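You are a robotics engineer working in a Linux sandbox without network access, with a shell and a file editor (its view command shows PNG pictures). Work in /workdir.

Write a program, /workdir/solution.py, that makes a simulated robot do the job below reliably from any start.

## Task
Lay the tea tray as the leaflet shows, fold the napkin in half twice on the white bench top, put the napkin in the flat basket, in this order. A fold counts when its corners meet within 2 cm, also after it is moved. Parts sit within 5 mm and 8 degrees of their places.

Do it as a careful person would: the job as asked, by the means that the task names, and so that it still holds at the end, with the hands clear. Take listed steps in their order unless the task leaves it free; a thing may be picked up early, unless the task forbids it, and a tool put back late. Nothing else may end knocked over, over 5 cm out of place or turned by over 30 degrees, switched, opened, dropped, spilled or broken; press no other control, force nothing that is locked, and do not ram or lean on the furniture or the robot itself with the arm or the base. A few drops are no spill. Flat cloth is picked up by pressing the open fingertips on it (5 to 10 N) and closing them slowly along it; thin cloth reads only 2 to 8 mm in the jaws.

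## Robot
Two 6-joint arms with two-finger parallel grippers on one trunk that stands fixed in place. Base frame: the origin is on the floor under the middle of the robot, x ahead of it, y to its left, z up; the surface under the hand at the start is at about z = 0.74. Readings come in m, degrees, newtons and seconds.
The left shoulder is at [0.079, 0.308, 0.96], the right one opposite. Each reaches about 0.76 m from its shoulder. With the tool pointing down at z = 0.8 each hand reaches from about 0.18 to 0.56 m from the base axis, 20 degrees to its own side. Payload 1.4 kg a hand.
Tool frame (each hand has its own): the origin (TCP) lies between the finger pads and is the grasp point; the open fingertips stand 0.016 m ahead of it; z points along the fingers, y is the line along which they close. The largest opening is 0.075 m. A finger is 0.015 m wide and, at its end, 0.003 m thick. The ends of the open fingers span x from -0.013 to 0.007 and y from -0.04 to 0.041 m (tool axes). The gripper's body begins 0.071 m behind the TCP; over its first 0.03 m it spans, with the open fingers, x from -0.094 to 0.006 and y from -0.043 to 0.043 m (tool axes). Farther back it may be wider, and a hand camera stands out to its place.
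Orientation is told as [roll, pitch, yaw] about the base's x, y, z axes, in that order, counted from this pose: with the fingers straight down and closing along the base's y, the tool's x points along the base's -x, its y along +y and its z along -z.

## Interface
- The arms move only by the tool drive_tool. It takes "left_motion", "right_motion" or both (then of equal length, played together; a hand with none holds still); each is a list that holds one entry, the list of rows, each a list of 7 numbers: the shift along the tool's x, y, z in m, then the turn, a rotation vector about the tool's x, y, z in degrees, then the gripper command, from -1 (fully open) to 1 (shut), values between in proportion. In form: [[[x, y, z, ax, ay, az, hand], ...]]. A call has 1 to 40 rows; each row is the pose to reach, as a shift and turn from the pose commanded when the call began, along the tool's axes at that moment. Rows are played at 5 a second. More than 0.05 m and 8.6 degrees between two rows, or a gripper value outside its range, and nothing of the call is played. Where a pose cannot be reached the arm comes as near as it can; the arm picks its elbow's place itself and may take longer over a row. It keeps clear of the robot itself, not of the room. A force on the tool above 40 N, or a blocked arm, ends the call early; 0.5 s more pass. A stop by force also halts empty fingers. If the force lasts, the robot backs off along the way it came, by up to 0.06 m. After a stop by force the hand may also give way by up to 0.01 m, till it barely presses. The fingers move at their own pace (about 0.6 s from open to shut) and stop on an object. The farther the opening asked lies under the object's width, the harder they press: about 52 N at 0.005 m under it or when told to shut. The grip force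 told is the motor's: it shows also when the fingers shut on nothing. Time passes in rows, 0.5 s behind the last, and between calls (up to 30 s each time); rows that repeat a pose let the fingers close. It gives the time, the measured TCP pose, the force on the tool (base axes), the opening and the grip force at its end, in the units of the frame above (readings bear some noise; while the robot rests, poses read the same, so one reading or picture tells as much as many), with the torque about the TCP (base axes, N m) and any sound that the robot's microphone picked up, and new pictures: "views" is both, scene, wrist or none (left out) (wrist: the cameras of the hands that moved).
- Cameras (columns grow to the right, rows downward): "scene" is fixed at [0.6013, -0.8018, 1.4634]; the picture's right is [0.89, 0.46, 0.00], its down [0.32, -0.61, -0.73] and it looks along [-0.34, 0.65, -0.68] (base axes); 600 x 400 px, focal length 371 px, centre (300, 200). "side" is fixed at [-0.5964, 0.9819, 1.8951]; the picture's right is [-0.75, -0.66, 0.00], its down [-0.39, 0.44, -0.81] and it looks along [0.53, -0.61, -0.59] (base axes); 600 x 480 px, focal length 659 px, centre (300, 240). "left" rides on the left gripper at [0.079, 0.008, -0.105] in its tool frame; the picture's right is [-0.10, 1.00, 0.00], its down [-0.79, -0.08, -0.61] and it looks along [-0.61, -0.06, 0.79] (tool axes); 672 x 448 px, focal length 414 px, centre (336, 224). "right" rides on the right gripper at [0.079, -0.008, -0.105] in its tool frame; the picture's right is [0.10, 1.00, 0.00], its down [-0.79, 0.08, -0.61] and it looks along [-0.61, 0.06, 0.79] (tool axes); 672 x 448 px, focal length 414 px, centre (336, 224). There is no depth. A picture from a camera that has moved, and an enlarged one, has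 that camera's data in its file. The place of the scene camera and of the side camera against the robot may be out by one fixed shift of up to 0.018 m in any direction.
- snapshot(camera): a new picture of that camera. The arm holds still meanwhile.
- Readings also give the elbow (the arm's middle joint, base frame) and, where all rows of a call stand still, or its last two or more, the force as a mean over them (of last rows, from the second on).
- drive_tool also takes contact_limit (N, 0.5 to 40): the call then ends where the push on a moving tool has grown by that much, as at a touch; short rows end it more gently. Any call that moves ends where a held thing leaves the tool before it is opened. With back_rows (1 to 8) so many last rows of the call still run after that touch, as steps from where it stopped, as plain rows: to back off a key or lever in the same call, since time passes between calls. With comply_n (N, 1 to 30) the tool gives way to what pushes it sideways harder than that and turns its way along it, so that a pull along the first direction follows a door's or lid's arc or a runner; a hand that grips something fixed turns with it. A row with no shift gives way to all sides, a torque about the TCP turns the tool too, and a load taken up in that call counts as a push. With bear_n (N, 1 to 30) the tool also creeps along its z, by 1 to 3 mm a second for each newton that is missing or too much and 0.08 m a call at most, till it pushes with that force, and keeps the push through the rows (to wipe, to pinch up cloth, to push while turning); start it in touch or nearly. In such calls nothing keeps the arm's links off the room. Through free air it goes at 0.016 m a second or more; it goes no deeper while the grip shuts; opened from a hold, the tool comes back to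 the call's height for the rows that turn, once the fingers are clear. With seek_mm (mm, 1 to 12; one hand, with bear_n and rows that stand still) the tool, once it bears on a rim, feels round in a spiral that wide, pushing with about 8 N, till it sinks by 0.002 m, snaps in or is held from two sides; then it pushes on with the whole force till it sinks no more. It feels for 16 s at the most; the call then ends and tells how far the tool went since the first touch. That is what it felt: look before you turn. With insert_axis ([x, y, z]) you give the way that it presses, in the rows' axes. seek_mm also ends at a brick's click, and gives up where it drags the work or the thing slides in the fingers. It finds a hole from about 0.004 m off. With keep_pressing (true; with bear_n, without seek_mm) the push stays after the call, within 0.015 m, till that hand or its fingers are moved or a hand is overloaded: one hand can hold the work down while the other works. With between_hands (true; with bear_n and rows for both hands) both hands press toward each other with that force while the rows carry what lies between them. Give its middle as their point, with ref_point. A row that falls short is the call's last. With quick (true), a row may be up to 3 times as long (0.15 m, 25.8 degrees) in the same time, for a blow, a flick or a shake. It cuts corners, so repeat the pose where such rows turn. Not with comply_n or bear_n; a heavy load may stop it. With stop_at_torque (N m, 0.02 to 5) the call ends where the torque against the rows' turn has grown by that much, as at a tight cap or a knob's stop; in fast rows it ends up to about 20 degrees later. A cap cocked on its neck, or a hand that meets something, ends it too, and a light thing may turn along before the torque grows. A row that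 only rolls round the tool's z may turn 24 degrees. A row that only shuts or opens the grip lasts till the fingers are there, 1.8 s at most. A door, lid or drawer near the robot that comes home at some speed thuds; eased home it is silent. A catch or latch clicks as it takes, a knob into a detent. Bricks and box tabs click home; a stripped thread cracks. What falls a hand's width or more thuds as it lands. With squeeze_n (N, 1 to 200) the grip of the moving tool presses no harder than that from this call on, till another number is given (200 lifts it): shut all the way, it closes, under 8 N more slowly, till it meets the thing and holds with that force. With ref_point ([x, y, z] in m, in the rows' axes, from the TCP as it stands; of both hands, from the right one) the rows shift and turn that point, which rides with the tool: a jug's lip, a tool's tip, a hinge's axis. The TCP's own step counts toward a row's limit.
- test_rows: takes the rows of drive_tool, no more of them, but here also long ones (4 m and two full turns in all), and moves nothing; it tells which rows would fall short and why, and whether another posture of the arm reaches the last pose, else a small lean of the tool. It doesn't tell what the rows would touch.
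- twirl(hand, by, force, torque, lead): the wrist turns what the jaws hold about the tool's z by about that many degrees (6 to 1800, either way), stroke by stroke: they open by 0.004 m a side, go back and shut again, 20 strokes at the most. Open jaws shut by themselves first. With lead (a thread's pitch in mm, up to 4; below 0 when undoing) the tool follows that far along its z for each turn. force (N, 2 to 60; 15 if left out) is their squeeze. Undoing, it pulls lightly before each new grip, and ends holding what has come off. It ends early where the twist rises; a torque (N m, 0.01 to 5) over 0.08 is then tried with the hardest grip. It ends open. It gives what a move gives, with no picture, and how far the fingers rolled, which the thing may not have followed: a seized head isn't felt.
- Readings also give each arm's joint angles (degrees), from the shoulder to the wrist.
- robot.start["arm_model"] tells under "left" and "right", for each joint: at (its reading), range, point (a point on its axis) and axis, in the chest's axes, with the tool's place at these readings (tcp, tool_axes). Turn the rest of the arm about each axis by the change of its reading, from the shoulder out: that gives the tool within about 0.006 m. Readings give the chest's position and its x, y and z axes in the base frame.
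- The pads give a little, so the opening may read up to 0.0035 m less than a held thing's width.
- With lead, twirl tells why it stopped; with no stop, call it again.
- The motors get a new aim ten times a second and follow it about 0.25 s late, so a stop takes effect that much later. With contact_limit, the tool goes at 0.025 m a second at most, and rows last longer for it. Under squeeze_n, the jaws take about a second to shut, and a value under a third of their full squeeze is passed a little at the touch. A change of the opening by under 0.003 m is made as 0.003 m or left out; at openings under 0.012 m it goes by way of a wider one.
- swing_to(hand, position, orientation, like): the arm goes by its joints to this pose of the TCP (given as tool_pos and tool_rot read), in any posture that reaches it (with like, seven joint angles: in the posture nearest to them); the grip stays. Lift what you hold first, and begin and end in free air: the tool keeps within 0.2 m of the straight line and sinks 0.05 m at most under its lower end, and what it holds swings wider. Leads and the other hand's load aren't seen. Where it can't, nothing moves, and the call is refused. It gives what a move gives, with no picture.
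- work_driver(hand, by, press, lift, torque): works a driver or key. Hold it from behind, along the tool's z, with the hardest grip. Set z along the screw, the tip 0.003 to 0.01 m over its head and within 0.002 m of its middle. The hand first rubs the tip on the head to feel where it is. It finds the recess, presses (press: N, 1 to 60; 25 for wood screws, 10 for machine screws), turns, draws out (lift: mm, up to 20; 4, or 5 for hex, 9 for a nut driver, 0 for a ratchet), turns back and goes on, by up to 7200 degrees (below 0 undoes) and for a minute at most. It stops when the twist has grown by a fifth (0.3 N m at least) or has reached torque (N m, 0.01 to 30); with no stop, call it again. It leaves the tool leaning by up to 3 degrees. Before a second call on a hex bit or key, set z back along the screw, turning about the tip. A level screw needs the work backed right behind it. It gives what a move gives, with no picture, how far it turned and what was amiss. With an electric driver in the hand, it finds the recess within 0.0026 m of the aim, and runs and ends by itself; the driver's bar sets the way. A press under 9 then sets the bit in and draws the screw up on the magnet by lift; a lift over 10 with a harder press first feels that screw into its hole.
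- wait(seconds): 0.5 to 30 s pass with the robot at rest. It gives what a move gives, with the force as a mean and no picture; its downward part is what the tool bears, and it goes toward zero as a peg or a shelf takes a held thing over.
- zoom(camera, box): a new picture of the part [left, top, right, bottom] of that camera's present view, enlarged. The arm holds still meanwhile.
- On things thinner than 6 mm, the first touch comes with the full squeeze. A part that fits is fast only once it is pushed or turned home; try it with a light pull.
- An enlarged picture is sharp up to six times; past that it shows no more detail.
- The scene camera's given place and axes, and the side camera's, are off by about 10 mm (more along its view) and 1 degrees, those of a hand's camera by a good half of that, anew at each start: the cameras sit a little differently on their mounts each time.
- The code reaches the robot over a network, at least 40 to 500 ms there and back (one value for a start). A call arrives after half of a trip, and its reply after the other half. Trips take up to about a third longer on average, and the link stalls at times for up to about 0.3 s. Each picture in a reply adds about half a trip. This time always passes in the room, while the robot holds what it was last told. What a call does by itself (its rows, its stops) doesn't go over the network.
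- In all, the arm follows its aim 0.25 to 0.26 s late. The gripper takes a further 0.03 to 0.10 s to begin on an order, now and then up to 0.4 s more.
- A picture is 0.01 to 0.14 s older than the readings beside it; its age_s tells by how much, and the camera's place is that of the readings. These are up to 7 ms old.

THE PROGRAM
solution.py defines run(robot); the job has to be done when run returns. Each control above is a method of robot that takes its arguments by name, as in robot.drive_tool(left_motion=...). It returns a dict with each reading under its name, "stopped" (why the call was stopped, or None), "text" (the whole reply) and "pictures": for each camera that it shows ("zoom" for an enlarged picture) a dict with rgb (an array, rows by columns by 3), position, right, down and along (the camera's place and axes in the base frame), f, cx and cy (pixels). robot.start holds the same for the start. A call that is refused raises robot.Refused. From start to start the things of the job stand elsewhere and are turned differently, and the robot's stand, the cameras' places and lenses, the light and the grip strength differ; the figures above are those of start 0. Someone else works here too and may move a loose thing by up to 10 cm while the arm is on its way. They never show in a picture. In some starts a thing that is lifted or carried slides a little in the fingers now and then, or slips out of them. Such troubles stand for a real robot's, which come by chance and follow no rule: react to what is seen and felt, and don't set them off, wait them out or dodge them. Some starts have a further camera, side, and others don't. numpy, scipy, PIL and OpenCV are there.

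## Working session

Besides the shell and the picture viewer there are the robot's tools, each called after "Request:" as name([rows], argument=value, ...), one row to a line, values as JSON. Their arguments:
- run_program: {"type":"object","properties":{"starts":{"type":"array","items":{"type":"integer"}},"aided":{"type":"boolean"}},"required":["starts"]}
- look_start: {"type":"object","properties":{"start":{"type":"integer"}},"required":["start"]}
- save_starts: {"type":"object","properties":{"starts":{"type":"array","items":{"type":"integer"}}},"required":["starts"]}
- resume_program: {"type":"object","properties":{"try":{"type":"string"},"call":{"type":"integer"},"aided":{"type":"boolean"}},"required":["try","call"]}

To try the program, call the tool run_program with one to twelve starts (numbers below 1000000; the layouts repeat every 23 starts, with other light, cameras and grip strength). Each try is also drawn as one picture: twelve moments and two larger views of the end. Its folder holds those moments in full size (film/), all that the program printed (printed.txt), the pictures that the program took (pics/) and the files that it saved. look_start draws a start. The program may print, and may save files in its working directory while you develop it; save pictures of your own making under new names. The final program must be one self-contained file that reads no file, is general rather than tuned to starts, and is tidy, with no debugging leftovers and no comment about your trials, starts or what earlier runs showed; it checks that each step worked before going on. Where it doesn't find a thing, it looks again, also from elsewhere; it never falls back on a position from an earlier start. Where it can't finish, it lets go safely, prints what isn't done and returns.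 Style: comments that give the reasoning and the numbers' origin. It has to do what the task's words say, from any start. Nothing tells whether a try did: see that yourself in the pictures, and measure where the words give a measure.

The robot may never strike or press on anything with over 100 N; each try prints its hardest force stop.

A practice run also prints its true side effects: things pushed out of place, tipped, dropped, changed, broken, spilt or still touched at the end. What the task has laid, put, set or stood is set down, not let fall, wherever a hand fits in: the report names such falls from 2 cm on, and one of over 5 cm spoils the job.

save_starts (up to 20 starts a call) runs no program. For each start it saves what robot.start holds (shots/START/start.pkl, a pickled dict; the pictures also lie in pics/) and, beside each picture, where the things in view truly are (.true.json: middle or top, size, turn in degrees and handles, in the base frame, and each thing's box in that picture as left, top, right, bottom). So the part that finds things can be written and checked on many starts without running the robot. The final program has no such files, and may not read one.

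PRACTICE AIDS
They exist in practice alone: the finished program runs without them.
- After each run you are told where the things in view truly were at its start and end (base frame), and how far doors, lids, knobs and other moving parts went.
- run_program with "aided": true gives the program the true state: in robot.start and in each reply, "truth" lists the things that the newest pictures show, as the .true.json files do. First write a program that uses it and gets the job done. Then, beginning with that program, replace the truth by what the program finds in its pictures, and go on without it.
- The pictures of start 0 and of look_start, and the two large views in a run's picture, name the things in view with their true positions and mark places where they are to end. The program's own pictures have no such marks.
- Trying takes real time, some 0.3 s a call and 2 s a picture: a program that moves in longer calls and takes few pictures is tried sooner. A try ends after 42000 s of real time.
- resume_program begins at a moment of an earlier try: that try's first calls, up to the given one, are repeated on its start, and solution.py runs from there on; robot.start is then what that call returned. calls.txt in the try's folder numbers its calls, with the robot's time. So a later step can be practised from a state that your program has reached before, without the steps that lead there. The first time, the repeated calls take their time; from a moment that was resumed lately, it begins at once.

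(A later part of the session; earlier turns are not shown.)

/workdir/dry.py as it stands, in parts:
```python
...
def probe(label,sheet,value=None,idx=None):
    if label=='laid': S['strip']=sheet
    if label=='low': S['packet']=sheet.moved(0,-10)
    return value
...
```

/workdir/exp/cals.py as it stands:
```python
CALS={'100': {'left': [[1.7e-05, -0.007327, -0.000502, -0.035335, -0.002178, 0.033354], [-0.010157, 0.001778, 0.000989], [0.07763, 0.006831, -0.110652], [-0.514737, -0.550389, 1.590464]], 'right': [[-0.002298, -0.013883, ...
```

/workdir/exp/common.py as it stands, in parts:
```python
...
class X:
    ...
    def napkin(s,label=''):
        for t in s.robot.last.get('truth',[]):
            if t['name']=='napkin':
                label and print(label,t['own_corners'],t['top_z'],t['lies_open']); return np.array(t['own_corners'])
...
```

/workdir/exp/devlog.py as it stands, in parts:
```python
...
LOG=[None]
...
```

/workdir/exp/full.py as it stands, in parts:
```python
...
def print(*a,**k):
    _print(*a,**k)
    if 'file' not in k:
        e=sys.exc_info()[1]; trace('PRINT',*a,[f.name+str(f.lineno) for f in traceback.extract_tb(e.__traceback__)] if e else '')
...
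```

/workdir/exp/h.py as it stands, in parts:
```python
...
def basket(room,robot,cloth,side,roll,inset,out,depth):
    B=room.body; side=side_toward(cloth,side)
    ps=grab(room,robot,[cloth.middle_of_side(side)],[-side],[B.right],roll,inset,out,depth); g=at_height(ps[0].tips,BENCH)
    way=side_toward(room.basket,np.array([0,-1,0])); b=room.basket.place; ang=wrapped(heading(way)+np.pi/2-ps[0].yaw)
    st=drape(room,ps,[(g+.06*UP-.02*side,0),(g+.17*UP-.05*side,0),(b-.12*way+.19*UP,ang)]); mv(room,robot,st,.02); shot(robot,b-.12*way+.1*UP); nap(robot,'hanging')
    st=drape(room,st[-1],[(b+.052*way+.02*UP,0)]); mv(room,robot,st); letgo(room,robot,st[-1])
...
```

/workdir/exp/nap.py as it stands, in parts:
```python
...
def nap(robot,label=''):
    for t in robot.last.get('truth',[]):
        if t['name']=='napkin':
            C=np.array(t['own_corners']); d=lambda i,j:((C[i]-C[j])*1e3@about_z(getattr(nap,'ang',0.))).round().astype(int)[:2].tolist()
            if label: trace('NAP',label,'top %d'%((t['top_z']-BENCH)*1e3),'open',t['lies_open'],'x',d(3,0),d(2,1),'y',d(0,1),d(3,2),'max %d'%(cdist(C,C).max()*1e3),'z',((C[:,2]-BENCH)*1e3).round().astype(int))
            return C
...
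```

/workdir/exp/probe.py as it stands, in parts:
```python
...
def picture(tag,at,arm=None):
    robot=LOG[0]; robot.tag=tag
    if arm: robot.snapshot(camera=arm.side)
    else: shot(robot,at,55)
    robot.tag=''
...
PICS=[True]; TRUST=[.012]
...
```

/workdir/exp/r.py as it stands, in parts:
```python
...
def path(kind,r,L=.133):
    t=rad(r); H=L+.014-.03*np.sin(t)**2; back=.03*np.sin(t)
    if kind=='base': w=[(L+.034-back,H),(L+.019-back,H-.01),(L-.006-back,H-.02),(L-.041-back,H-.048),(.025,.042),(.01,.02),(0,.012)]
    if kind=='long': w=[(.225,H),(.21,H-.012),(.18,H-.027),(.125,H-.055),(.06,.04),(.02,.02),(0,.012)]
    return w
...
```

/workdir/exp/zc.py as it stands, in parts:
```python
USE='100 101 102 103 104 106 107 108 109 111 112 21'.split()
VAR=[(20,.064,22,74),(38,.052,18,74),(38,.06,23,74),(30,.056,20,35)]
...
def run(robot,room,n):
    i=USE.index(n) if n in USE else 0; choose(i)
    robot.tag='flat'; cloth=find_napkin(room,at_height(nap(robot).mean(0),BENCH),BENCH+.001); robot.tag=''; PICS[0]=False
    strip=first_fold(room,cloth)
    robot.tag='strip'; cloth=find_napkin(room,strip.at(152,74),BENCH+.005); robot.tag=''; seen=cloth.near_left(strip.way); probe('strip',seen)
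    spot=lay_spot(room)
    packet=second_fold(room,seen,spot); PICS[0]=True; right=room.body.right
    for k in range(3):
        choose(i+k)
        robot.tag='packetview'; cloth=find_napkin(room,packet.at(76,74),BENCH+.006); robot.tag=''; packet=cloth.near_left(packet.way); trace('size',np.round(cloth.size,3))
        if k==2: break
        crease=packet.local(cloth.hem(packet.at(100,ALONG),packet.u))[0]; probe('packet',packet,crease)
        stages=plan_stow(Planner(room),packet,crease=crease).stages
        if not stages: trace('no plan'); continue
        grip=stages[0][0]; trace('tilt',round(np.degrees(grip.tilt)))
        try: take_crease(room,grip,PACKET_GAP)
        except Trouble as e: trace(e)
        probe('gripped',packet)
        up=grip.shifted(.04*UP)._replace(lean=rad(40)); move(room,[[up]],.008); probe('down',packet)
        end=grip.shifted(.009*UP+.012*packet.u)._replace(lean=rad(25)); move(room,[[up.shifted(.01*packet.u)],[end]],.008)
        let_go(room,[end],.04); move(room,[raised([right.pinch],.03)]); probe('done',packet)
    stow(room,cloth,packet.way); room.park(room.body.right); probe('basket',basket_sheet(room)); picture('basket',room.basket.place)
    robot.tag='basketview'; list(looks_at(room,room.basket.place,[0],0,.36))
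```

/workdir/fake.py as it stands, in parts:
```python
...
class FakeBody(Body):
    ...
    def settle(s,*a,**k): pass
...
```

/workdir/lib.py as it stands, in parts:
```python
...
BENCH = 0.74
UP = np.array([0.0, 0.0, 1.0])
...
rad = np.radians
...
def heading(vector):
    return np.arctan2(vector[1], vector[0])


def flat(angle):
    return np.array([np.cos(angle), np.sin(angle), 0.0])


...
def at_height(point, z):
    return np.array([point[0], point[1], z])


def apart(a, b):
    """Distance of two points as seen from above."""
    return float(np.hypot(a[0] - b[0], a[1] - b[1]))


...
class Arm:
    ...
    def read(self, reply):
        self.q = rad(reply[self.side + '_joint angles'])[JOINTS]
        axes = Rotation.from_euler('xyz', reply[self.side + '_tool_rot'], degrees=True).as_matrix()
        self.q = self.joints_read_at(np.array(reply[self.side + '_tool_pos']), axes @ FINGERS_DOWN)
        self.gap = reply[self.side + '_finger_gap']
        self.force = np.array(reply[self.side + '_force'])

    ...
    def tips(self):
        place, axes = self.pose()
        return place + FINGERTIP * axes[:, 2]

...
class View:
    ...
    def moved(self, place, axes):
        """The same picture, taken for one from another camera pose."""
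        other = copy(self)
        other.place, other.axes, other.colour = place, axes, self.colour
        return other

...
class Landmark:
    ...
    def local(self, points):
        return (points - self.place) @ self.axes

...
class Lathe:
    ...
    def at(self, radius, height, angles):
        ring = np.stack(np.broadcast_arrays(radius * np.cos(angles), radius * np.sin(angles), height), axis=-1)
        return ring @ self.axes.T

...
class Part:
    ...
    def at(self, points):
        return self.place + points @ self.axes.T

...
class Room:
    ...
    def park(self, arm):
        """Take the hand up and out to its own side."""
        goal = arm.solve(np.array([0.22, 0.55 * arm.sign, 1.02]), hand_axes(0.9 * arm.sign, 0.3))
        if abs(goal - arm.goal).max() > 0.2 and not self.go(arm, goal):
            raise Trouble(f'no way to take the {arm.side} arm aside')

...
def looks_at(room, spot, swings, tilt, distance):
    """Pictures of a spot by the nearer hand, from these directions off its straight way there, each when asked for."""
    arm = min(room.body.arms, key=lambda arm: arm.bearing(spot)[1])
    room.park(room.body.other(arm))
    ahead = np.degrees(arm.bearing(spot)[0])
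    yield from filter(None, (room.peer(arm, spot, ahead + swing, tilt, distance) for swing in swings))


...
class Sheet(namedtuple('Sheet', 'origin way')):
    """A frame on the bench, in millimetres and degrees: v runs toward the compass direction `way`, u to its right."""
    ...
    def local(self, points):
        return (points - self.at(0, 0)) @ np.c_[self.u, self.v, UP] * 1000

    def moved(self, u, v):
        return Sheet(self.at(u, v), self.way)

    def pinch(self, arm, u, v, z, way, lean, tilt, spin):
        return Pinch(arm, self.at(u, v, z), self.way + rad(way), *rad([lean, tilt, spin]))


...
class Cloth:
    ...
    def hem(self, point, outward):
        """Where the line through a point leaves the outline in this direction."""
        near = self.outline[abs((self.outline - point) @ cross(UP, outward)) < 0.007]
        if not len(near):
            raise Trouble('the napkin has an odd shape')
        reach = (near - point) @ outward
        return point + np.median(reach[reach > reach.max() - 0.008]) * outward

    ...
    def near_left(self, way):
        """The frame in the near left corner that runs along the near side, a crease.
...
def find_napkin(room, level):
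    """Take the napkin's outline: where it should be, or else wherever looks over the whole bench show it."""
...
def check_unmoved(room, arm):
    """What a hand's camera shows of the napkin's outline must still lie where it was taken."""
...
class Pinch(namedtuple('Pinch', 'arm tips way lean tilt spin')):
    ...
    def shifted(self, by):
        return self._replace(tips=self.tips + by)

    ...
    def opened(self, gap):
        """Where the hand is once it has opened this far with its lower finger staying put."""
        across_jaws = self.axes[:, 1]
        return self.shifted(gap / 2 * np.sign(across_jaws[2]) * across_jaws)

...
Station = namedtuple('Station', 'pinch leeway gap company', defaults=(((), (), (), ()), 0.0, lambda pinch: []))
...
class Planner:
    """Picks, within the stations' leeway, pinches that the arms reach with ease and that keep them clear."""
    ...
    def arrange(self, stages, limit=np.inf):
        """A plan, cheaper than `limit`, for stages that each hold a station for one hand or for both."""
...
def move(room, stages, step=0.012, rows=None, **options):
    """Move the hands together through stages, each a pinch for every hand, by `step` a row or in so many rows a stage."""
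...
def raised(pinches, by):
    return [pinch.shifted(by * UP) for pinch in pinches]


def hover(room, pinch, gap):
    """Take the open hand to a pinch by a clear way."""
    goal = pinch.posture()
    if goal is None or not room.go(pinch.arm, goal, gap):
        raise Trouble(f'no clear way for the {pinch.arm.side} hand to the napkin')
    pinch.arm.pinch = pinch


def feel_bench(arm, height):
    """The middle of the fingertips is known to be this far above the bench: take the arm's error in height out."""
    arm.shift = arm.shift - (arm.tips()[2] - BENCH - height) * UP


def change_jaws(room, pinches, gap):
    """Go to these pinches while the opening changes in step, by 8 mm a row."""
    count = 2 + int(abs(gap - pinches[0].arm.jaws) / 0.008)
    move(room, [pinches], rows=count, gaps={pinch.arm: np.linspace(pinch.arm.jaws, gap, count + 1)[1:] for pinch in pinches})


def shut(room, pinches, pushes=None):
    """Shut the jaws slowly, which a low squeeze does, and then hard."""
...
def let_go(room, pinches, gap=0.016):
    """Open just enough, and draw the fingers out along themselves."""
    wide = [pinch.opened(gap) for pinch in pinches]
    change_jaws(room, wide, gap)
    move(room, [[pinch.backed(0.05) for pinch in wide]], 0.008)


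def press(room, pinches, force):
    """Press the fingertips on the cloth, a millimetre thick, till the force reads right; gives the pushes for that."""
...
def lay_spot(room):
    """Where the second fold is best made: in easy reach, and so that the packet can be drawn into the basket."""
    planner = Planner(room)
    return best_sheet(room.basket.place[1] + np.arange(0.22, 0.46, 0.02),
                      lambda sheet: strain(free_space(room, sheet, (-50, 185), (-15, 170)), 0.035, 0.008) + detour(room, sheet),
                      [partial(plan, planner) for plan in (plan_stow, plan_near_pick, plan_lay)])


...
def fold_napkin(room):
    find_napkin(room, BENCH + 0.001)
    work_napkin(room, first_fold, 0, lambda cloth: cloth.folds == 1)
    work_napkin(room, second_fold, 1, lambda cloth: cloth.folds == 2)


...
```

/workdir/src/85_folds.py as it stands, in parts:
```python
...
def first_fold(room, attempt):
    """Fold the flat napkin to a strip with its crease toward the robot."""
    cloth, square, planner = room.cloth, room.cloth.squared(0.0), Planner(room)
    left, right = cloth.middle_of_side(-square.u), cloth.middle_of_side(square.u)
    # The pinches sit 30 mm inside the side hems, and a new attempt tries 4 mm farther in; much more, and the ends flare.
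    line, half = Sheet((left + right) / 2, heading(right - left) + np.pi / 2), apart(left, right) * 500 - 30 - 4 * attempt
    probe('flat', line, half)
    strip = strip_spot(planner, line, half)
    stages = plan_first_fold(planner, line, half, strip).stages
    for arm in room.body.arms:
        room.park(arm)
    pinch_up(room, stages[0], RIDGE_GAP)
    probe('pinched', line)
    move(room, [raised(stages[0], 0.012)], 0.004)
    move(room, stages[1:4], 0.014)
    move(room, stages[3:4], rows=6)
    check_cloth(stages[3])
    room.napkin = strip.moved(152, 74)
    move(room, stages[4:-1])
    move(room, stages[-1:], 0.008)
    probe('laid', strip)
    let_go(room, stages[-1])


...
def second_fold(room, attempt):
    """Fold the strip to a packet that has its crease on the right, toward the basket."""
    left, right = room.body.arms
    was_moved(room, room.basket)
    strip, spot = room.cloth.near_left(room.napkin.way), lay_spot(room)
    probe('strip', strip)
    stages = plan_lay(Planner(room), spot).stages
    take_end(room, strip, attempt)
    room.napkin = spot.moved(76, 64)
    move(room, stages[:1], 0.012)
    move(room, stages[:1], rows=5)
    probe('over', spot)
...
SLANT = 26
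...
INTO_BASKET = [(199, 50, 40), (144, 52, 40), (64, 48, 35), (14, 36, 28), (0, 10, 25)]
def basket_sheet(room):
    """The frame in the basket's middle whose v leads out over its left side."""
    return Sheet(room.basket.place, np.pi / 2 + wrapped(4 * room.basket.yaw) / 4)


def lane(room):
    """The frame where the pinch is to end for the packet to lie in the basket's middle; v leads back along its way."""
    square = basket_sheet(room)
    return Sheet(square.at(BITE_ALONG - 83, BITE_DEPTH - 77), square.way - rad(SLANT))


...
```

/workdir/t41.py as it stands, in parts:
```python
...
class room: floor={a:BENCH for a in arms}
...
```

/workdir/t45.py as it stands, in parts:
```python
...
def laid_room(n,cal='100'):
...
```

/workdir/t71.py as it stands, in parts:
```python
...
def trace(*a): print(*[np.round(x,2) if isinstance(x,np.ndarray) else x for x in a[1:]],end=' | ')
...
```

```bash
cd /workdir; cat src/25_body.py src/50_room.py
```

```text
class Body:
    """Moves the arms and takes their pictures."""

    def __init__(self, robot):
        self.robot = robot
        self.left, self.right = self.arms = Arm(robot.start, 'left'), Arm(robot.start, 'right')

    def other(self, arm):
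        return self.right if arm is self.left else self.left

    def take(self, reply):
        for arm in self.arms:
            arm.read(reply)
        return reply

    def play(self, tracks, gaps=None, pushes=None, cloth=False, **options):
        """Play joint tracks ({arm: rows}) of equal length; gaps and pushes give each arm's opening and downward push.

        Limp cloth can set off the robot's slip stop while it is still held, so with `cloth` the move goes on after that.
        """
        count, first = len(next(iter(tracks.values()))), 0
        plans = {arm: (track, np.broadcast_to((gaps or {}).get(arm, arm.jaws), count),
                       np.broadcast_to((pushes or {}).get(arm, 0.0), count)) for arm, track in tracks.items()}
        while first < count:
            motions = {arm.side + '_motion': arm.rows(*(column[first:first + 40] for column in plan))
                       for arm, plan in plans.items()}
            try:
                reply = self.take(self.robot.drive_tool(**motions, **options))
            except self.robot.Refused as refusal:
                reply = {'stopped': f'refused: {refusal}'}
            slip = cloth and re.search(r'row (\d+).*left the tool', reply['stopped'] or '')
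            first += int(slip[1]) if slip else 40
            if slip:
                for arm in tracks:
                    arm.goal, arm.aim = arm.q.copy(), arm.chain(arm.q)[:2]
                first = min(first, count - 1)
            elif reply['stopped'] or 'out of reach' in reply['text']:
                trace('STOP', reply['stopped'])
                for arm in tracks:
                    self.lose_aim(arm)
                return False
        return True

    @staticmethod
    def lose_aim(arm):
        """After a stop the robot's command lies about where the arm is."""
        arm.goal, arm.drag, arm.sag = arm.q.copy(), np.zeros(6), np.zeros(6)
        arm.aim = arm.chain(arm.q)[:2]

    def renew_aim(self, arm):
        """In free air, command the present pose outright, so that the command is known again."""
        place, axes = arm.chain(arm.q)[:2]
        angles = Rotation.from_matrix(axes @ FINGERS_DOWN).as_euler('xyz', degrees=True)
        self.lose_aim(arm)
        try:
            self.take(self.robot.swing_to(hand=arm.side, position=place.tolist(), orientation=angles.tolist(),
                                          like=np.insert(np.degrees(arm.q), 2, 0.0).tolist()))
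        except self.robot.Refused:
            pass

    def settle(self, arms, within=0.001, tries=4):
        """Nudge the command till the readings are at the goal."""
        for _ in range(tries):
            off = [arm for arm in arms if np.linalg.norm(arm.pose()[0] - arm.pose(arm.goal)[0]) > within]
            if not off:
                break
            for arm in off:
                arm.learn_miss()
            self.play({arm: [arm.goal] for arm in off})

    def look(self, arm):
        picture = self.robot.snapshot(camera=arm.side)['pictures'][arm.side]
        return View(picture, arm)


def filled(corners, step):
    """Joint postures with more put between them, so that no joint turns by over `step` at once."""
    return [corners[0]] + [q for a, b in zip(corners, corners[1:])
                           for q in np.linspace(a, b, 2 + int(abs(b - a).max() / step))[1:]]


def paced(arm, corners, step, sweep=rad(6.5)):
    """Rows through joint postures, at most `step` metres and `sweep` apart, easing in and out."""
    fine = np.array(filled(corners, 0.1))
    poses = [arm.pose(q) for q in fine]
    lengths = [max(np.linalg.norm(b[0] - a[0]) / step, np.linalg.norm(turn_of(b[1] @ a[1].T)) / sweep, 1e-6)
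               for a, b in zip(poses, poses[1:])]
    along = np.r_[0, np.cumsum(lengths)]
    count = int(np.ceil(along[-1] + 1))
    speeds = np.minimum(1, 0.5 * np.minimum(np.arange(1, count + 1), np.arange(count, 0, -1)))
    marks = np.cumsum(speeds) / speeds.sum() * along[-1]
    return np.array([np.interp(marks, along, column) for column in fine.T]).T


def straight(arm, start, place, axes, spacing=0.015):
    """Postures along a straight line from posture `start` to a pose, or None."""
    p, r = arm.pose(start)
    swing = turn_of(axes @ r.T)
    count = int(max(np.linalg.norm(place - p) / spacing, np.linalg.norm(swing) / 0.12)) + 1
    track = [start]
    for t in np.arange(1, count + 1) / count:
        track.append(arm.solve(p + t * (place - p), turn(t * swing) @ r, track[-1]))
        if track[-1] is None:
            return None
    return track


# ---------------------------------------------------------------- keeping clear

def finger_balls():
    """Balls (x, y, z, radius) that fill one finger, in the tool frame with y from its inner face."""
    balls = []
    for z in (0.014, 0.008, 0.001, -0.008, -0.019, -0.032, -0.047, -0.062):
        radius = np.interp(z, [-0.07, -0.051, -0.013, 0.016], [0.026, 0.021, 0.007, 0.003]) / 2
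        far = np.interp(z, [-0.065, -0.033, 0.001, 0.016], [-0.09, -0.048, -0.018, -0.0054])
        count = int((0.006 - far) / max(2.5 * radius, 0.008)) + 1
        balls += [(x, radius, z, radius) for x in np.linspace(far + radius, 0.006 - radius, count)]
    return np.array(balls)


FINGER_BALLS = finger_balls()
OPEN_FINGERS = np.vstack([(FINGER_BALLS + [0, FULL_GAP / 2, 0, 0]) * [1, side, 1, 1] for side in (1, -1)])
# The gripper's body, the wrist behind it (0.044 off the TCP) and the camera's rod, with some room to spare.
HAND_BALLS = np.array([(x, y, -0.09, 0.022) for x in (-0.076, -0.044, -0.012) for y in (-0.028, 0, 0.028)]
                      + [(-0.044, 0, z, 0.04) for z in (-0.125, -0.16, -0.2)]
                      + [(x, 0, -0.116, 0.012) for x in (0.005, 0.025, 0.045, 0.065)])
# The slab that carries the shoulders, as the robot's own reach test bounds it.
SLAB_FRONT, SLAB_TOP, SLAB_HALF = 0.15, 0.85, 0.52
# From the camera toward the middle of what the fingers leave free of its picture (tool axes).
SIGHT_LINE = np.array([-0.454, 0.0, 0.891])
RISES = (0, 0.008, 0.016, 0.028, 0.042, 0.06, 0.085, 0.12, 0.16)


def arm_balls(arm, q, gap):
    """Balls that fill the arm from its elbow on: (centres, radii), the fingers' first."""
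    place, axes, joints = arm.true_chain(q)
    finger = FINGER_BALLS + [0, gap / 2, 0, 0]
    camera = np.r_[arm.mount - 0.009 * arm.mount_axes[:, 2], 0.017]
    hand = np.vstack([finger, finger * [1, -1, 1, 1], HAND_BALLS, camera])
    motor = joints[5] + 0.065 * unit(cross(cross(axes[:, 2], joints[4] - joints[5]), axes[:, 2])) + 0.03 * -axes[:, 2]
    links = np.vstack([motor, np.linspace(joints[3], joints[2], 6), np.linspace(joints[2], joints[1], 6)[1:4]])
    return np.vstack([place + hand[:, :3] @ axes.T, links]), np.r_[hand[:, 3], np.full(len(links), 0.045)]


def rim_points(landmark, half, top):
    """Points along the top of a landmark's rectangular rim."""
    t = np.linspace(-1, 1, 60)
    square = np.vstack([np.c_[t, 0 * t + side][:, ::way] for side in (-1, 1) for way in (-1, 1)])
    return np.c_[landmark.place[:2] + square * half @ landmark.axes[:2, :2].T, np.full(len(square), top)]


class Room:
    """What is known to stand on the bench, and the ways round it."""

    def __init__(self, body):
        self.body, self.parts = body, []
        self.tray = self.basket = None
        self.leaflet = Leaflet([0.63, 0.0, BENCH], 0.0, 1.0)
        self.unknown = 0.08        # up to this height anything may stand, till the parts are found
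        self.label_known = False   # whether the tin's turn has been read off an edge of its label
        self.cloth = None          # the napkin's outline as it was last seen
        self.napkin = None         # a frame in the middle of where the napkin should be now

    def others(self, part):
        return [other for other in self.parts if other is not part]

    def note_label(self, tin, view, others=()):
        self.label_known |= read_label(tin, view, others, guess=not self.label_known)

    def gauge(self, arm, near=(), alone=False, touching=False):
        """A function that tells the least distance of the arm (posture, opening) from everything.

        The parts in `near` are being worked on and may come 8 mm closer. `alone` leaves the other arm out,
        and `touching` lets the fingers come down on the bench.
        """
        things = [part.at(part.kind.shape.skin) for part in self.parts if part not in near and part is not arm.load]
        things += [rim_points(thing, half, top) for thing, half, top
                   in ((self.tray, TRAY_HALF, TRAY_RIM), (self.basket, BASKET_HALF, BASKET_RIM)) if thing]
        trees = [(cKDTree(np.vstack(points)), allowance) for points, allowance
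                 in ((things, 0.0), ([part.at(part.kind.shape.skin) for part in near], 0.008)) if points]
        other = self.body.other(arm)
        other_centres, other_radii = arm_balls(other, other.goal, other.jaws)
        fingers, ground = 2 * len(FINGER_BALLS), BENCH + self.unknown
        load = arm.load and arm.held[0] + arm.load.kind.shape.skin[::3] @ arm.held[1].T

        def clearance(q, gap):
            centres, radii = arm_balls(arm, q, gap)
            distances = [] if alone else [(cdist(centres, other_centres) - radii[:, None] - other_radii).min() - 0.01]
            centres, radii = centres[:-3], radii[:-3]
            distances.append((centres[fingers:, 2] - radii[fingers:]).min() - ground)
            distances += [] if touching else [centres[:, 2].min() - ground + 0.012]
            if load is not None:
                place, axes = arm.pose(q)
                centres, radii = np.vstack([centres, place + load @ axes.T]), np.r_[radii, np.zeros(len(load))]
            for gaps in (from_trunk(centres), self.leaflet.distance(centres),
                         *(tree.query(centres, distance_upper_bound=0.1)[0] + more for tree, more in trees)):
                distances.append((gaps - radii).min())
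            # The robot refuses to bring the camera or the open fingers near its trunk, and goes by its readings in that.
            place, axes = arm.chain(q)[:2]
            guarded = np.vstack([OPEN_FINGERS, np.r_[MOUNTS[arm.side][0], 0.006]])
            return min(*distances, (from_trunk(place + guarded[:, :3] @ axes.T) - guarded[:, 3]).min() - 0.02)
        return clearance

    def route(self, arm, goal, gap, near=()):
        """Postures from where the arm is to `goal` that keep clear, or None.

        A part may slip from the fingers, so it stays upright and as low as it can: each 25 mm
        above its lower end counts as much as going the way once more.
        """
        clearance = self.gauge(arm, near)
        ends = [(arm.pose(q)[0], clearance(q, gap) - 0.002) for q in (arm.goal, goal)]

        def clear(q):
            # 15 mm all round, or what the two ends leave while the hand is near them.
            return q is not None and clearance(q, gap) > min(
                0.015, *(space + 0.1 * apart(arm.pose(q)[0], end) for end, space in ends))
        best, least = None, np.inf
        for bow in (0, 0.04, -0.04, 0.08, -0.08, 0.13, -0.13, 0.2, -0.2):
            stations = sweep(arm, arm.goal, goal, bow)
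            places = np.array([place for place, _, _ in stations])
            steps = np.linalg.norm(np.gradient(places, axis=0), axis=1) + 1e-3
            rises, cost = [], steps.sum()
            for step, (place, axes, seed) in zip(steps, stations):
                if cost < least:
                    rises.append(next((rise for rise in RISES if clear(drawn_in(arm, place + rise * UP, axes, seed))), np.inf))
                    cost += step * rises[-1] / (0.025 if arm.load else 0.2)
            if cost < least:
                track = over_rises(arm, stations, rises, goal)
                if track and all(map(clear, track)):
                    best, least = track, cost
        return best

    def follow(self, arm, track, step=0.04, gap=None, **options):
        """Move through postures in free air."""
        if not self.body.play({arm: paced(arm, track, step)}, None if gap is None else {arm: gap}, **options):
            self.body.renew_aim(arm)
            raise Trouble(f'the {arm.side} arm was stopped on its way')

    def go(self, arm, goal, gap=FULL_GAP, near=()):
        """Take the empty hand to a posture; False if there is no clear way."""
        track = self.route(arm, goal, max(gap, arm.jaws), near)
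        if track:
            self.follow(arm, track, gap=gap)
        return bool(track)

    def park(self, arm):
        """Take the hand up and out to its own side."""
        goal = arm.solve(np.array([0.22, 0.55 * arm.sign, 1.02]), hand_axes(0.9 * arm.sign, 0.3))
        if abs(goal - arm.goal).max() > 0.2 and not self.go(arm, goal):
            raise Trouble(f'no way to take the {arm.side} arm aside')

    def peer(self, arm, spot, yaw, tilt, distance):
        """A picture of a spot, from as near to this direction (degrees) and distance as can be, or None."""
        clearance = self.gauge(arm)
        options = product((0, 15, -15, 35, -35), (0, 8, -8, 16, 26, 36), (1, 0.88, 1.12, 0.76, 1.3))
        for swing, lean, share in sorted(options, key=lambda o: abs(o[0]) / 2 + abs(o[1]) + 60 * abs(o[2] - 1)):
            axes = hand_axes(rad(yaw + swing), rad(tilt + lean))
            goal = arm.solve(spot - axes @ (share * distance * SIGHT_LINE + arm.mount), axes)
            try:
                if goal is not None and goal[2] > EASY_ELBOW and clearance(goal, FULL_GAP) > 0.02 and self.go(arm, goal):
                    return self.body.look(arm)
            except Trouble:
                break
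        return None


def from_trunk(points):
    """Distance of points from the slab and the two shoulder posts on it."""
    x, y, z = points.T
    beyond = np.maximum(np.c_[x - SLAB_FRONT, abs(y) - SLAB_HALF, z - SLAB_TOP], 0)
    return np.minimum(np.linalg.norm(beyond, axis=1), np.maximum(np.hypot(x - 0.06, abs(y) - 0.3) - 0.06, z - 1.02))


def drawn_in(arm, place, axes, seed):
    """The posture for a pose; where reach runs out, the hand draws back toward the shoulder. None if that fails."""
    there = arm.pose(seed)
    if np.allclose(there[0], place, atol=1e-4) and np.allclose(there[1], axes, atol=1e-3):
        return seed
    back = -flat(arm.bearing(place)[0])
    postures = (arm.solve(place + by * back, axes, seed) for by in (0, 0.008, 0.02, 0.04, 0.07, 0.11))
    return next((q for q in postures if q is not None and q[2] > min(seed[2], EASY_ELBOW) - 0.03), None)


def lifted(arm, q, z):
    """Postures that raise the TCP to a height, as far as it will go."""
    (place, axes), track = arm.pose(q), [q]
    for height in np.linspace(place[2], z, int((z - place[2]) / 0.015) + 2)[1:] if z > place[2] + 0.002 else ():
        higher = drawn_in(arm, at_height(place, height), axes, track[-1])
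        track += [] if higher is None else [higher]
    return track


def sweep(arm, start, end, bow):
    """Stations (place, axes, posture near it) on the joints' way, bowed aside in a half ellipse that deep."""
    p, far = arm.pose(start)[0], arm.pose(end)[0]
    aside = flat(heading(far - p) + np.pi / 2)
    count = int(max((np.linalg.norm(far - p) + 2 * abs(bow)) / 0.02, abs(end - start).max() / 0.12)) + 3
    stations = []
    for angle in np.linspace(0, np.pi, count):
        q = start + (end - start) * (angle / np.pi + (1 - np.cos(angle)) / 2) / 2
        place, axes = arm.pose(q)
        if arm.load:
            place, axes = at_height(place, min(p[2], far[2])), turn(cross(axes @ arm.held[1][:, 2], UP)) @ axes
        stations.append((place + bow * np.sin(angle) * aside, axes, q))
    return stations


def over_rises(arm, stations, rises, goal):
    """A track, in steps of 0.06 rad at most, that passes each station and its neighbours that high up, or None."""
    index = np.arange(len(rises))
    heights = np.array([place[2] for place, _, _ in stations]) + rises
    heights[[0, -1]] = np.maximum(heights[[0, -1]], [arm.pose(q)[0][2] for q in (arm.goal, goal)])
    if arm.load or max(rises) > 0:
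        heights = (heights - 0.025 * np.maximum(abs(index - index[:, None]) - 1, 0)).max(axis=1)
    corners = [drawn_in(arm, at_height(place, z), axes, seed) for (place, axes, seed), z in zip(stations, heights)]
    if any(q is None for q in corners):
        return None
    return filled(lifted(arm, arm.goal, heights[0]) + corners[1:-1] + lifted(arm, goal, heights[-1])[::-1], 0.06)
```

```bash
cd /workdir; cp -r src old/src_042
python3 - <<'E'
import re
s=open('src/85_folds.py').read()
s=s.replace("""    line, half = Sheet((left + right) / 2, heading(right - left) + np.pi / 2), apart(left, right) * 500 - 30 - 4 * attempt
""","""    line, half = Sheet((left + right) / 2, heading(right - left) + np.pi / 2).moved(-5, 0), apart(left, right) * 500 - 30 - 4 * attempt
""")
open('src/85_folds.py','w').write(s)
E
cat > exp/zd.py <<'E'
USE='100 101 102 103 104 106 107 108 109 111 112 21'.split()
# pin, lean, gap, start depth, end depth, along
VAR=[(1,35,.075,10,10,40),(1,35,.075,6,16,40),(0,35,.064,-30,12,40),(1,48,.064,13,14,40)]
def choose(k):
    global PIN,LEAN,PACKET_GAP,START,BITE_DEPTH,BITE_ALONG
    PIN,LEAN,PACKET_GAP,START,BITE_DEPTH,BITE_ALONG=VAR[k%len(VAR)]; trace('VARIANT',k%len(VAR),*VAR[k%len(VAR)])
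def short_of(pinch,by): return pinch.opened(PACKET_GAP).shifted(-by*flat(pinch.way))
def scoop_company(pinch):
    beside=short_of(pinch,max(BITE_DEPTH+20,BITE_DEPTH-START)/1e3)
    return [short_of(pinch,(BITE_DEPTH-START)/1e3),beside,beside.shifted(.04*UP)]
def plan_stow(planner, packet, limit=np.inf, crease=152):
    (left,right), way_in, leeway = planner.gauges, lane(planner.room), ((), (-10, 10), (10, 20, -10, -20), ())
    pin=Station(packet.pinch(left,40,72,4,-90,30,0,0),((15,-15,30,-30),(-10,10),(),()),.07,lambda p:raised([p],.04))
    grip = packet.pinch(right, crease - BITE_DEPTH, BITE_ALONG, 1, 90, LEAN, 0, 90)
    stages = [[pin,Station(grip, ((), (), (10, -10, -20), ()), PACKET_GAP, scoop_company)],
                [Station(packet.pinch(right, crease - BITE_DEPTH + 8, BITE_ALONG, 22, 90, 35, 0, 90), leeway)]]
    stages += [[Station(way_in.pinch(right, 0, v, z, SLANT, lean, 0, 90), leeway)] for v, z, lean in INTO_BASKET]
    return planner.arrange(stages, limit)
def take_packet(room,packet,pin,grip):
    left,right=room.body.arms
    start,beside,above=scoop_company(grip)
    if PIN: room.park(right); hover(room,pin.shifted(.04*UP),.07)
    else: room.park(left)
    hover(room,above,PACKET_GAP)
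    LOG[0].tag='above'; check_unmoved(room,right); LOG[0].tag=''
    move(room,[raised([beside],.008)]); room.body.settle([right],.001,3)
    move(room,[raised([beside],-.007)]*2,.004); feel_bench(right,beside.tips[2]-grip.tips[2])
    move(room,[raised([beside],.005),raised([start],.002)],.005); room.body.settle([right],.001,2)
    probe('entry',packet); picture('slid',None,right)
    if PIN:
        move(room,[raised([pin],.012),raised([pin],-.004)],.005); press(room,[pin._replace(tips=at_height(pin.tips,BENCH))],7); probe('down',packet); trace('pin force',np.round(left.force,1))
    change_jaws(room,[grip.opened(.012)],.012); probe('low',packet); picture('closing',None,right)
    shut(room,[grip]); probe('gripped',packet); picture('shut',None,right)
    if PIN:
        move(room,[raised([pin],.04)],.008); room.park(left)
@guarded
def run(robot,room,n):
    i=USE.index(n) if n in USE else 0; choose(i); PICS[0]=False; TRUST[0]=1e9; right=room.body.right
    room.napkin=Sheet(at_height(nap(robot).mean(0),BENCH),0.)
    globals()['was_moved']=lambda room,thing:False
    fold_napkin(room)
    for k in range(3):
        packet=room.cloth.near_left(room.napkin.way)
        crease=packet.local(room.cloth.hem(packet.at(100,BITE_ALONG),packet.u))[0]; probe('packet',packet,crease)
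        plan=plan_stow(Planner(room),packet,crease=crease); stages=plan.stages
        if not stages: trace('no plan'); return
        pin,grip=stages[0]; trace('cost',round(plan.cost,1),'pin',np.degrees([pin.way-packet.way,pin.lean]).round(),'tilt',round(np.degrees(grip.tilt)))
        take_packet(room,packet,pin,grip)
        if k==2: break
        move(room,stages[1:2],.008); up=stages[1][0].shifted(.025*UP+.015*packet.u); move(room,[[up]],.008); probe('in',packet)
        end=grip.shifted(.009*UP+.02*packet.u)._replace(lean=rad(25)); move(room,[[end]],.008)
        let_go(room,[end],.04); move(room,[raised([right.pinch],.03)]); probe('done',packet)
        find_napkin(room,BENCH+.005)
    move(room,stages[1:2],.008); move(room,stages[2:3],.01); probe('entry',basket_sheet(room))
    move(room,stages[3:-1]); move(room,stages[-1:],.008); probe('in',basket_sheet(room)); let_go(room,stages[-1],.04)
    room.park(right); probe('basket',basket_sheet(room)); robot.tag='basketview'; list(looks_at(room,room.basket.place,[0],0,.36))
E
cat mk.sh; cat t71.py; cat dr.sh; sed -n 1,80p fake.py
```

```text
#!/bin/sh
cd /workdir; cat src/*.py exp/devlog.py exp/cals.py exp/nap.py "$@" > solution.py
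# planner over laid rooms
import sys,time; from fake import *
exec(open('exp/cals.py').read())
def trace(*a): print(*[np.round(x,2) if isinstance(x,np.ndarray) else x for x in a[1:]],end=' | ')
import lib; lib.trace=trace; lib.probe=lambda *a:None
src=open('t45.py').read(); exec(src[src.index('def laid_room'):src.index('if __name__')])
BY={int(k)%23:k for k in CALS}
def devs(plan,idx): return [[np.degrees(p[2:]).round().astype(int).tolist() for p in plan.stages[i]] for i in idx]
for n in map(int,sys.argv[1].split(',')):
    room,C=laid_room(n,BY.get(n,'100')); t0=time.time(); print(n,end=' '); planner=Planner(room)
    left,right=(C[0]+C[3])/2,(C[1]+C[2])/2; line,half=Sheet((left+right)/2,heading(right-left)+np.pi/2),122
    try:
        strip=strip_spot(planner,line,half); print('pick %.1f f1 %.1f'%(plan_pick(planner,strip).cost,plan_first_fold(planner,line,half,strip).cost),'%ds'%(time.time()-t0),end=' ')
    except Trouble as e: print('NO STRIP',end=' ')
    t0=time.time()
    try:
        spot=lay_spot(room); print('lay %.1f stow %.1f detour %.1f'%(plan_lay(planner,spot).cost,plan_stow(planner,spot).cost,detour(room,spot)),lane(room).local(spot.at(152,74))[:2].round(),'%ds'%(time.time()-t0),end='')
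    except Trouble as e: print('NO SPOT',end='')
    print(flush=True)
#!/bin/bash
(timeout ${T:-400} python3 dry.py $1 > /tmp/d1 2>&1 &  timeout ${T:-400} python3 dry.py $2 > /tmp/d2 2>&1; wait); cat /tmp/d1 /tmp/d2 | cut -c1-330
"""kinematic stand-in for the robot, to test planning offline"""
from dev_util import *
from lib import *
import time
class FakeBody(Body):
    def __init__(s,start):
        s.left,s.right=s.arms=Arm(start,'left'),Arm(start,'right'); s.n=0
    def play(s,tracks,gaps=None,**o):
        for a,t in tracks.items():
            s.n+=len(t); a.q=a.goal=np.array(t[-1]); 
            if gaps and a in gaps: a.jaws=a.gap=np.ravel(gaps[a])[-1]
        return True
    def look(s,arm): return arm.pose()
    def renew_aim(s,arm): pass
    def settle(s,*a,**k): pass
if __name__=='__main__':
  for n in (0,6,11,17):
    B=FakeBody(load(n)); room=Room(B); T={t['name']:t for t in truth(n)}; t0=time.time()
    def sh(vs): print(' '.join('-' if v is None else '(%.2f %.2f %.2f|%d %d)'%(*v[0],np.degrees(heading(v[1][:,1]))-90,np.degrees(np.arccos(-v[1][2,2]))) for v in vs),B.n,round(time.time()-t0,1))
    for arm,nm in ((B.left,'tea tray'),(B.right,'flat basket')):
        room.park(B.other(arm))
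        if n==0: sh(overview(room,arm,OVERVIEW))
        sh([room.peer(arm,np.array(T[nm]['centre']),*l) for l in ROUND_LOOKS])
    sh([room.peer(arm,np.array(T['tea tray']['centre']),*l) for l in SIDE_LOOKS])
```

```bash
cd /workdir; cat src/*.py > lib.py; cat > t91.py <<'E'
import sys,time; from fake import *
exec(open('exp/cals.py').read())
def trace(*a): print(*[np.round(x,2) if isinstance(x,np.ndarray) else x for x in a[1:]],end=' | ')
import lib; lib.trace=trace; lib.probe=lambda *a:None
src=open('t45.py').read(); exec(src[src.index('def laid_room'):src.index('if __name__')])
z=open('exp/zd.py').read(); exec(z[:z.index('@guarded')],lib.__dict__)
BY={int(k)%23:k for k in CALS}
for n in map(int,sys.argv[1].split(',')):
    room,C=laid_room(n,BY.get(n,'100')); t0=time.time(); print(n,end=' '); planner=Planner(room); lib.choose(0)
    try:
        spot=lib.lay_spot(room); print('%ds'%(time.time()-t0))
        for k in range(4):
            lib.choose(k); p=lib.plan_stow(planner,spot); print('stow %.1f'%p.cost, p.stages and [np.degrees([q.way-spot.way,*q[3:]]).round() for q in p.stages[0]])
    except Trouble as e: print('NO SPOT')
E
(python3 t91.py 8,9,10 > /tmp/d1 2>&1 & python3 t91.py 0,14,19 > /tmp/d2 2>&1; wait); cat /tmp/d1 /tmp/d2
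```

```text
8 0 1 35 0.075 10 10 40 | [0.32 0.02 0.74] 32 3.8 | 9s
0 1 35 0.075 10 10 40 | stow 3.6 [array([-90.,  30.,   0.,   0.]), array([90., 35.,  0., 90.])]
1 1 35 0.075 6 16 40 | stow 3.3 [array([-90.,  30.,   0.,   0.]), array([90., 35.,  0., 90.])]
2 0 35 0.064 -30 12 40 | stow 3.4 [array([-90.,  30.,   0.,   0.]), array([90., 35.,  0., 90.])]
3 1 48 0.064 13 14 40 | stow 5.3 [array([-90.,  30.,   0.,   0.]), array([ 90.,  48., -10.,  90.])]
9 0 1 35 0.075 10 10 40 | [ 0.32 -0.12  0.74] 24 23.6 | 15s
0 1 35 0.075 10 10 40 | stow 0.8 [array([-90.,  30.,   0.,   0.]), array([90., 35.,  0., 90.])]
1 1 35 0.075 6 16 40 | stow 0.2 [array([-90.,  30.,   0.,   0.]), array([90., 35.,  0., 90.])]
2 0 35 0.064 -30 12 40 | stow 0.6 [array([-90.,  30.,   0.,   0.]), array([90., 35.,  0., 90.])]
3 1 48 0.064 13 14 40 | stow 2.4 [array([-90.,  30.,   0.,   0.]), array([ 90.,  48., -10.,  90.])]
10 0 1 35 0.075 10 10 40 | [0.32 0.01 0.74] 32 2.1 | 7s
0 1 35 0.075 10 10 40 | stow 1.7 [array([-90.,  30.,   0.,   0.]), array([90., 35.,  0., 90.])]
1 1 35 0.075 6 16 40 | stow 1.8 [array([-90.,  30.,   0.,   0.]), array([90., 35.,  0., 90.])]
2 0 35 0.064 -30 12 40 | stow 2.1 [array([-90.,  30.,   0.,   0.]), array([90., 35.,  0., 90.])]
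3 1 48 0.064 13 14 40 | stow 3.7 [array([-90.,  30.,   0.,   0.]), array([ 90.,  48., -10.,  90.])]
0 0 1 35 0.075 10 10 40 | [ 0.32 -0.05  0.74] 32 12.7 | 17s
0 1 35 0.075 10 10 40 | stow 1.1 [array([-90.,  30.,   0.,   0.]), array([90., 35.,  0., 90.])]
1 1 35 0.075 6 16 40 | stow 0.5 [array([-90.,  30.,   0.,   0.]), array([90., 35.,  0., 90.])]
2 0 35 0.064 -30 12 40 | stow 1.4 [array([-90.,  30.,   0.,   0.]), array([90., 35.,  0., 90.])]
3 1 48 0.064 13 14 40 | stow 2.4 [array([-90.,  30.,   0.,   0.]), array([ 90.,  48., -10.,  90.])]
14 0 1 35 0.075 10 10 40 | [ 0.34 -0.01  0.74] 32 8.0 | 9s
0 1 35 0.075 10 10 40 | stow 0.8 [array([-90.,  30.,   0.,   0.]), array([90., 35.,  0., 90.])]
1 1 35 0.075 6 16 40 | stow 0.2 [array([-90.,  30.,   0.,   0.]), array([90., 35.,  0., 90.])]
2 0 35 0.064 -30 12 40 | stow 0.6 [array([-90.,  30.,   0.,   0.]), array([90., 35.,  0., 90.])]
3 1 48 0.064 13 14 40 | stow 0.7 [array([-90.,  30.,   0.,   0.]), array([90., 48.,  0., 90.])]
19 0 1 35 0.075 10 10 40 | [ 0.32 -0.04  0.74] 32 4.1 | 8s
0 1 35 0.075 10 10 40 | stow 0.8 [array([-90.,  30.,   0.,   0.]), array([90., 35.,  0., 90.])]
1 1 35 0.075 6 16 40 | stow 0.2 [array([-90.,  30.,   0.,   0.]), array([90., 35.,  0., 90.])]
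2 0 35 0.064 -30 12 40 | stow 0.6 [array([-90.,  30.,   0.,   0.]), array([90., 35.,  0., 90.])]
3 1 48 0.064 13 14 40 | stow 2.4 [array([-90.,  30.,   0.,   0.]), array([ 90.,  48., -10.,  90.])]
```

```bash
cd /workdir; ./mk.sh exp/probe.py exp/zd.py; cd /tmp && python3 -c "
import sys; sys.path.insert(0,'/workdir'); import solution; print('ok')"; python3 -m pyflakes /workdir/solution.py 2>&1 | head
```

```text
ok
python3.13: No module named pyflakes
```

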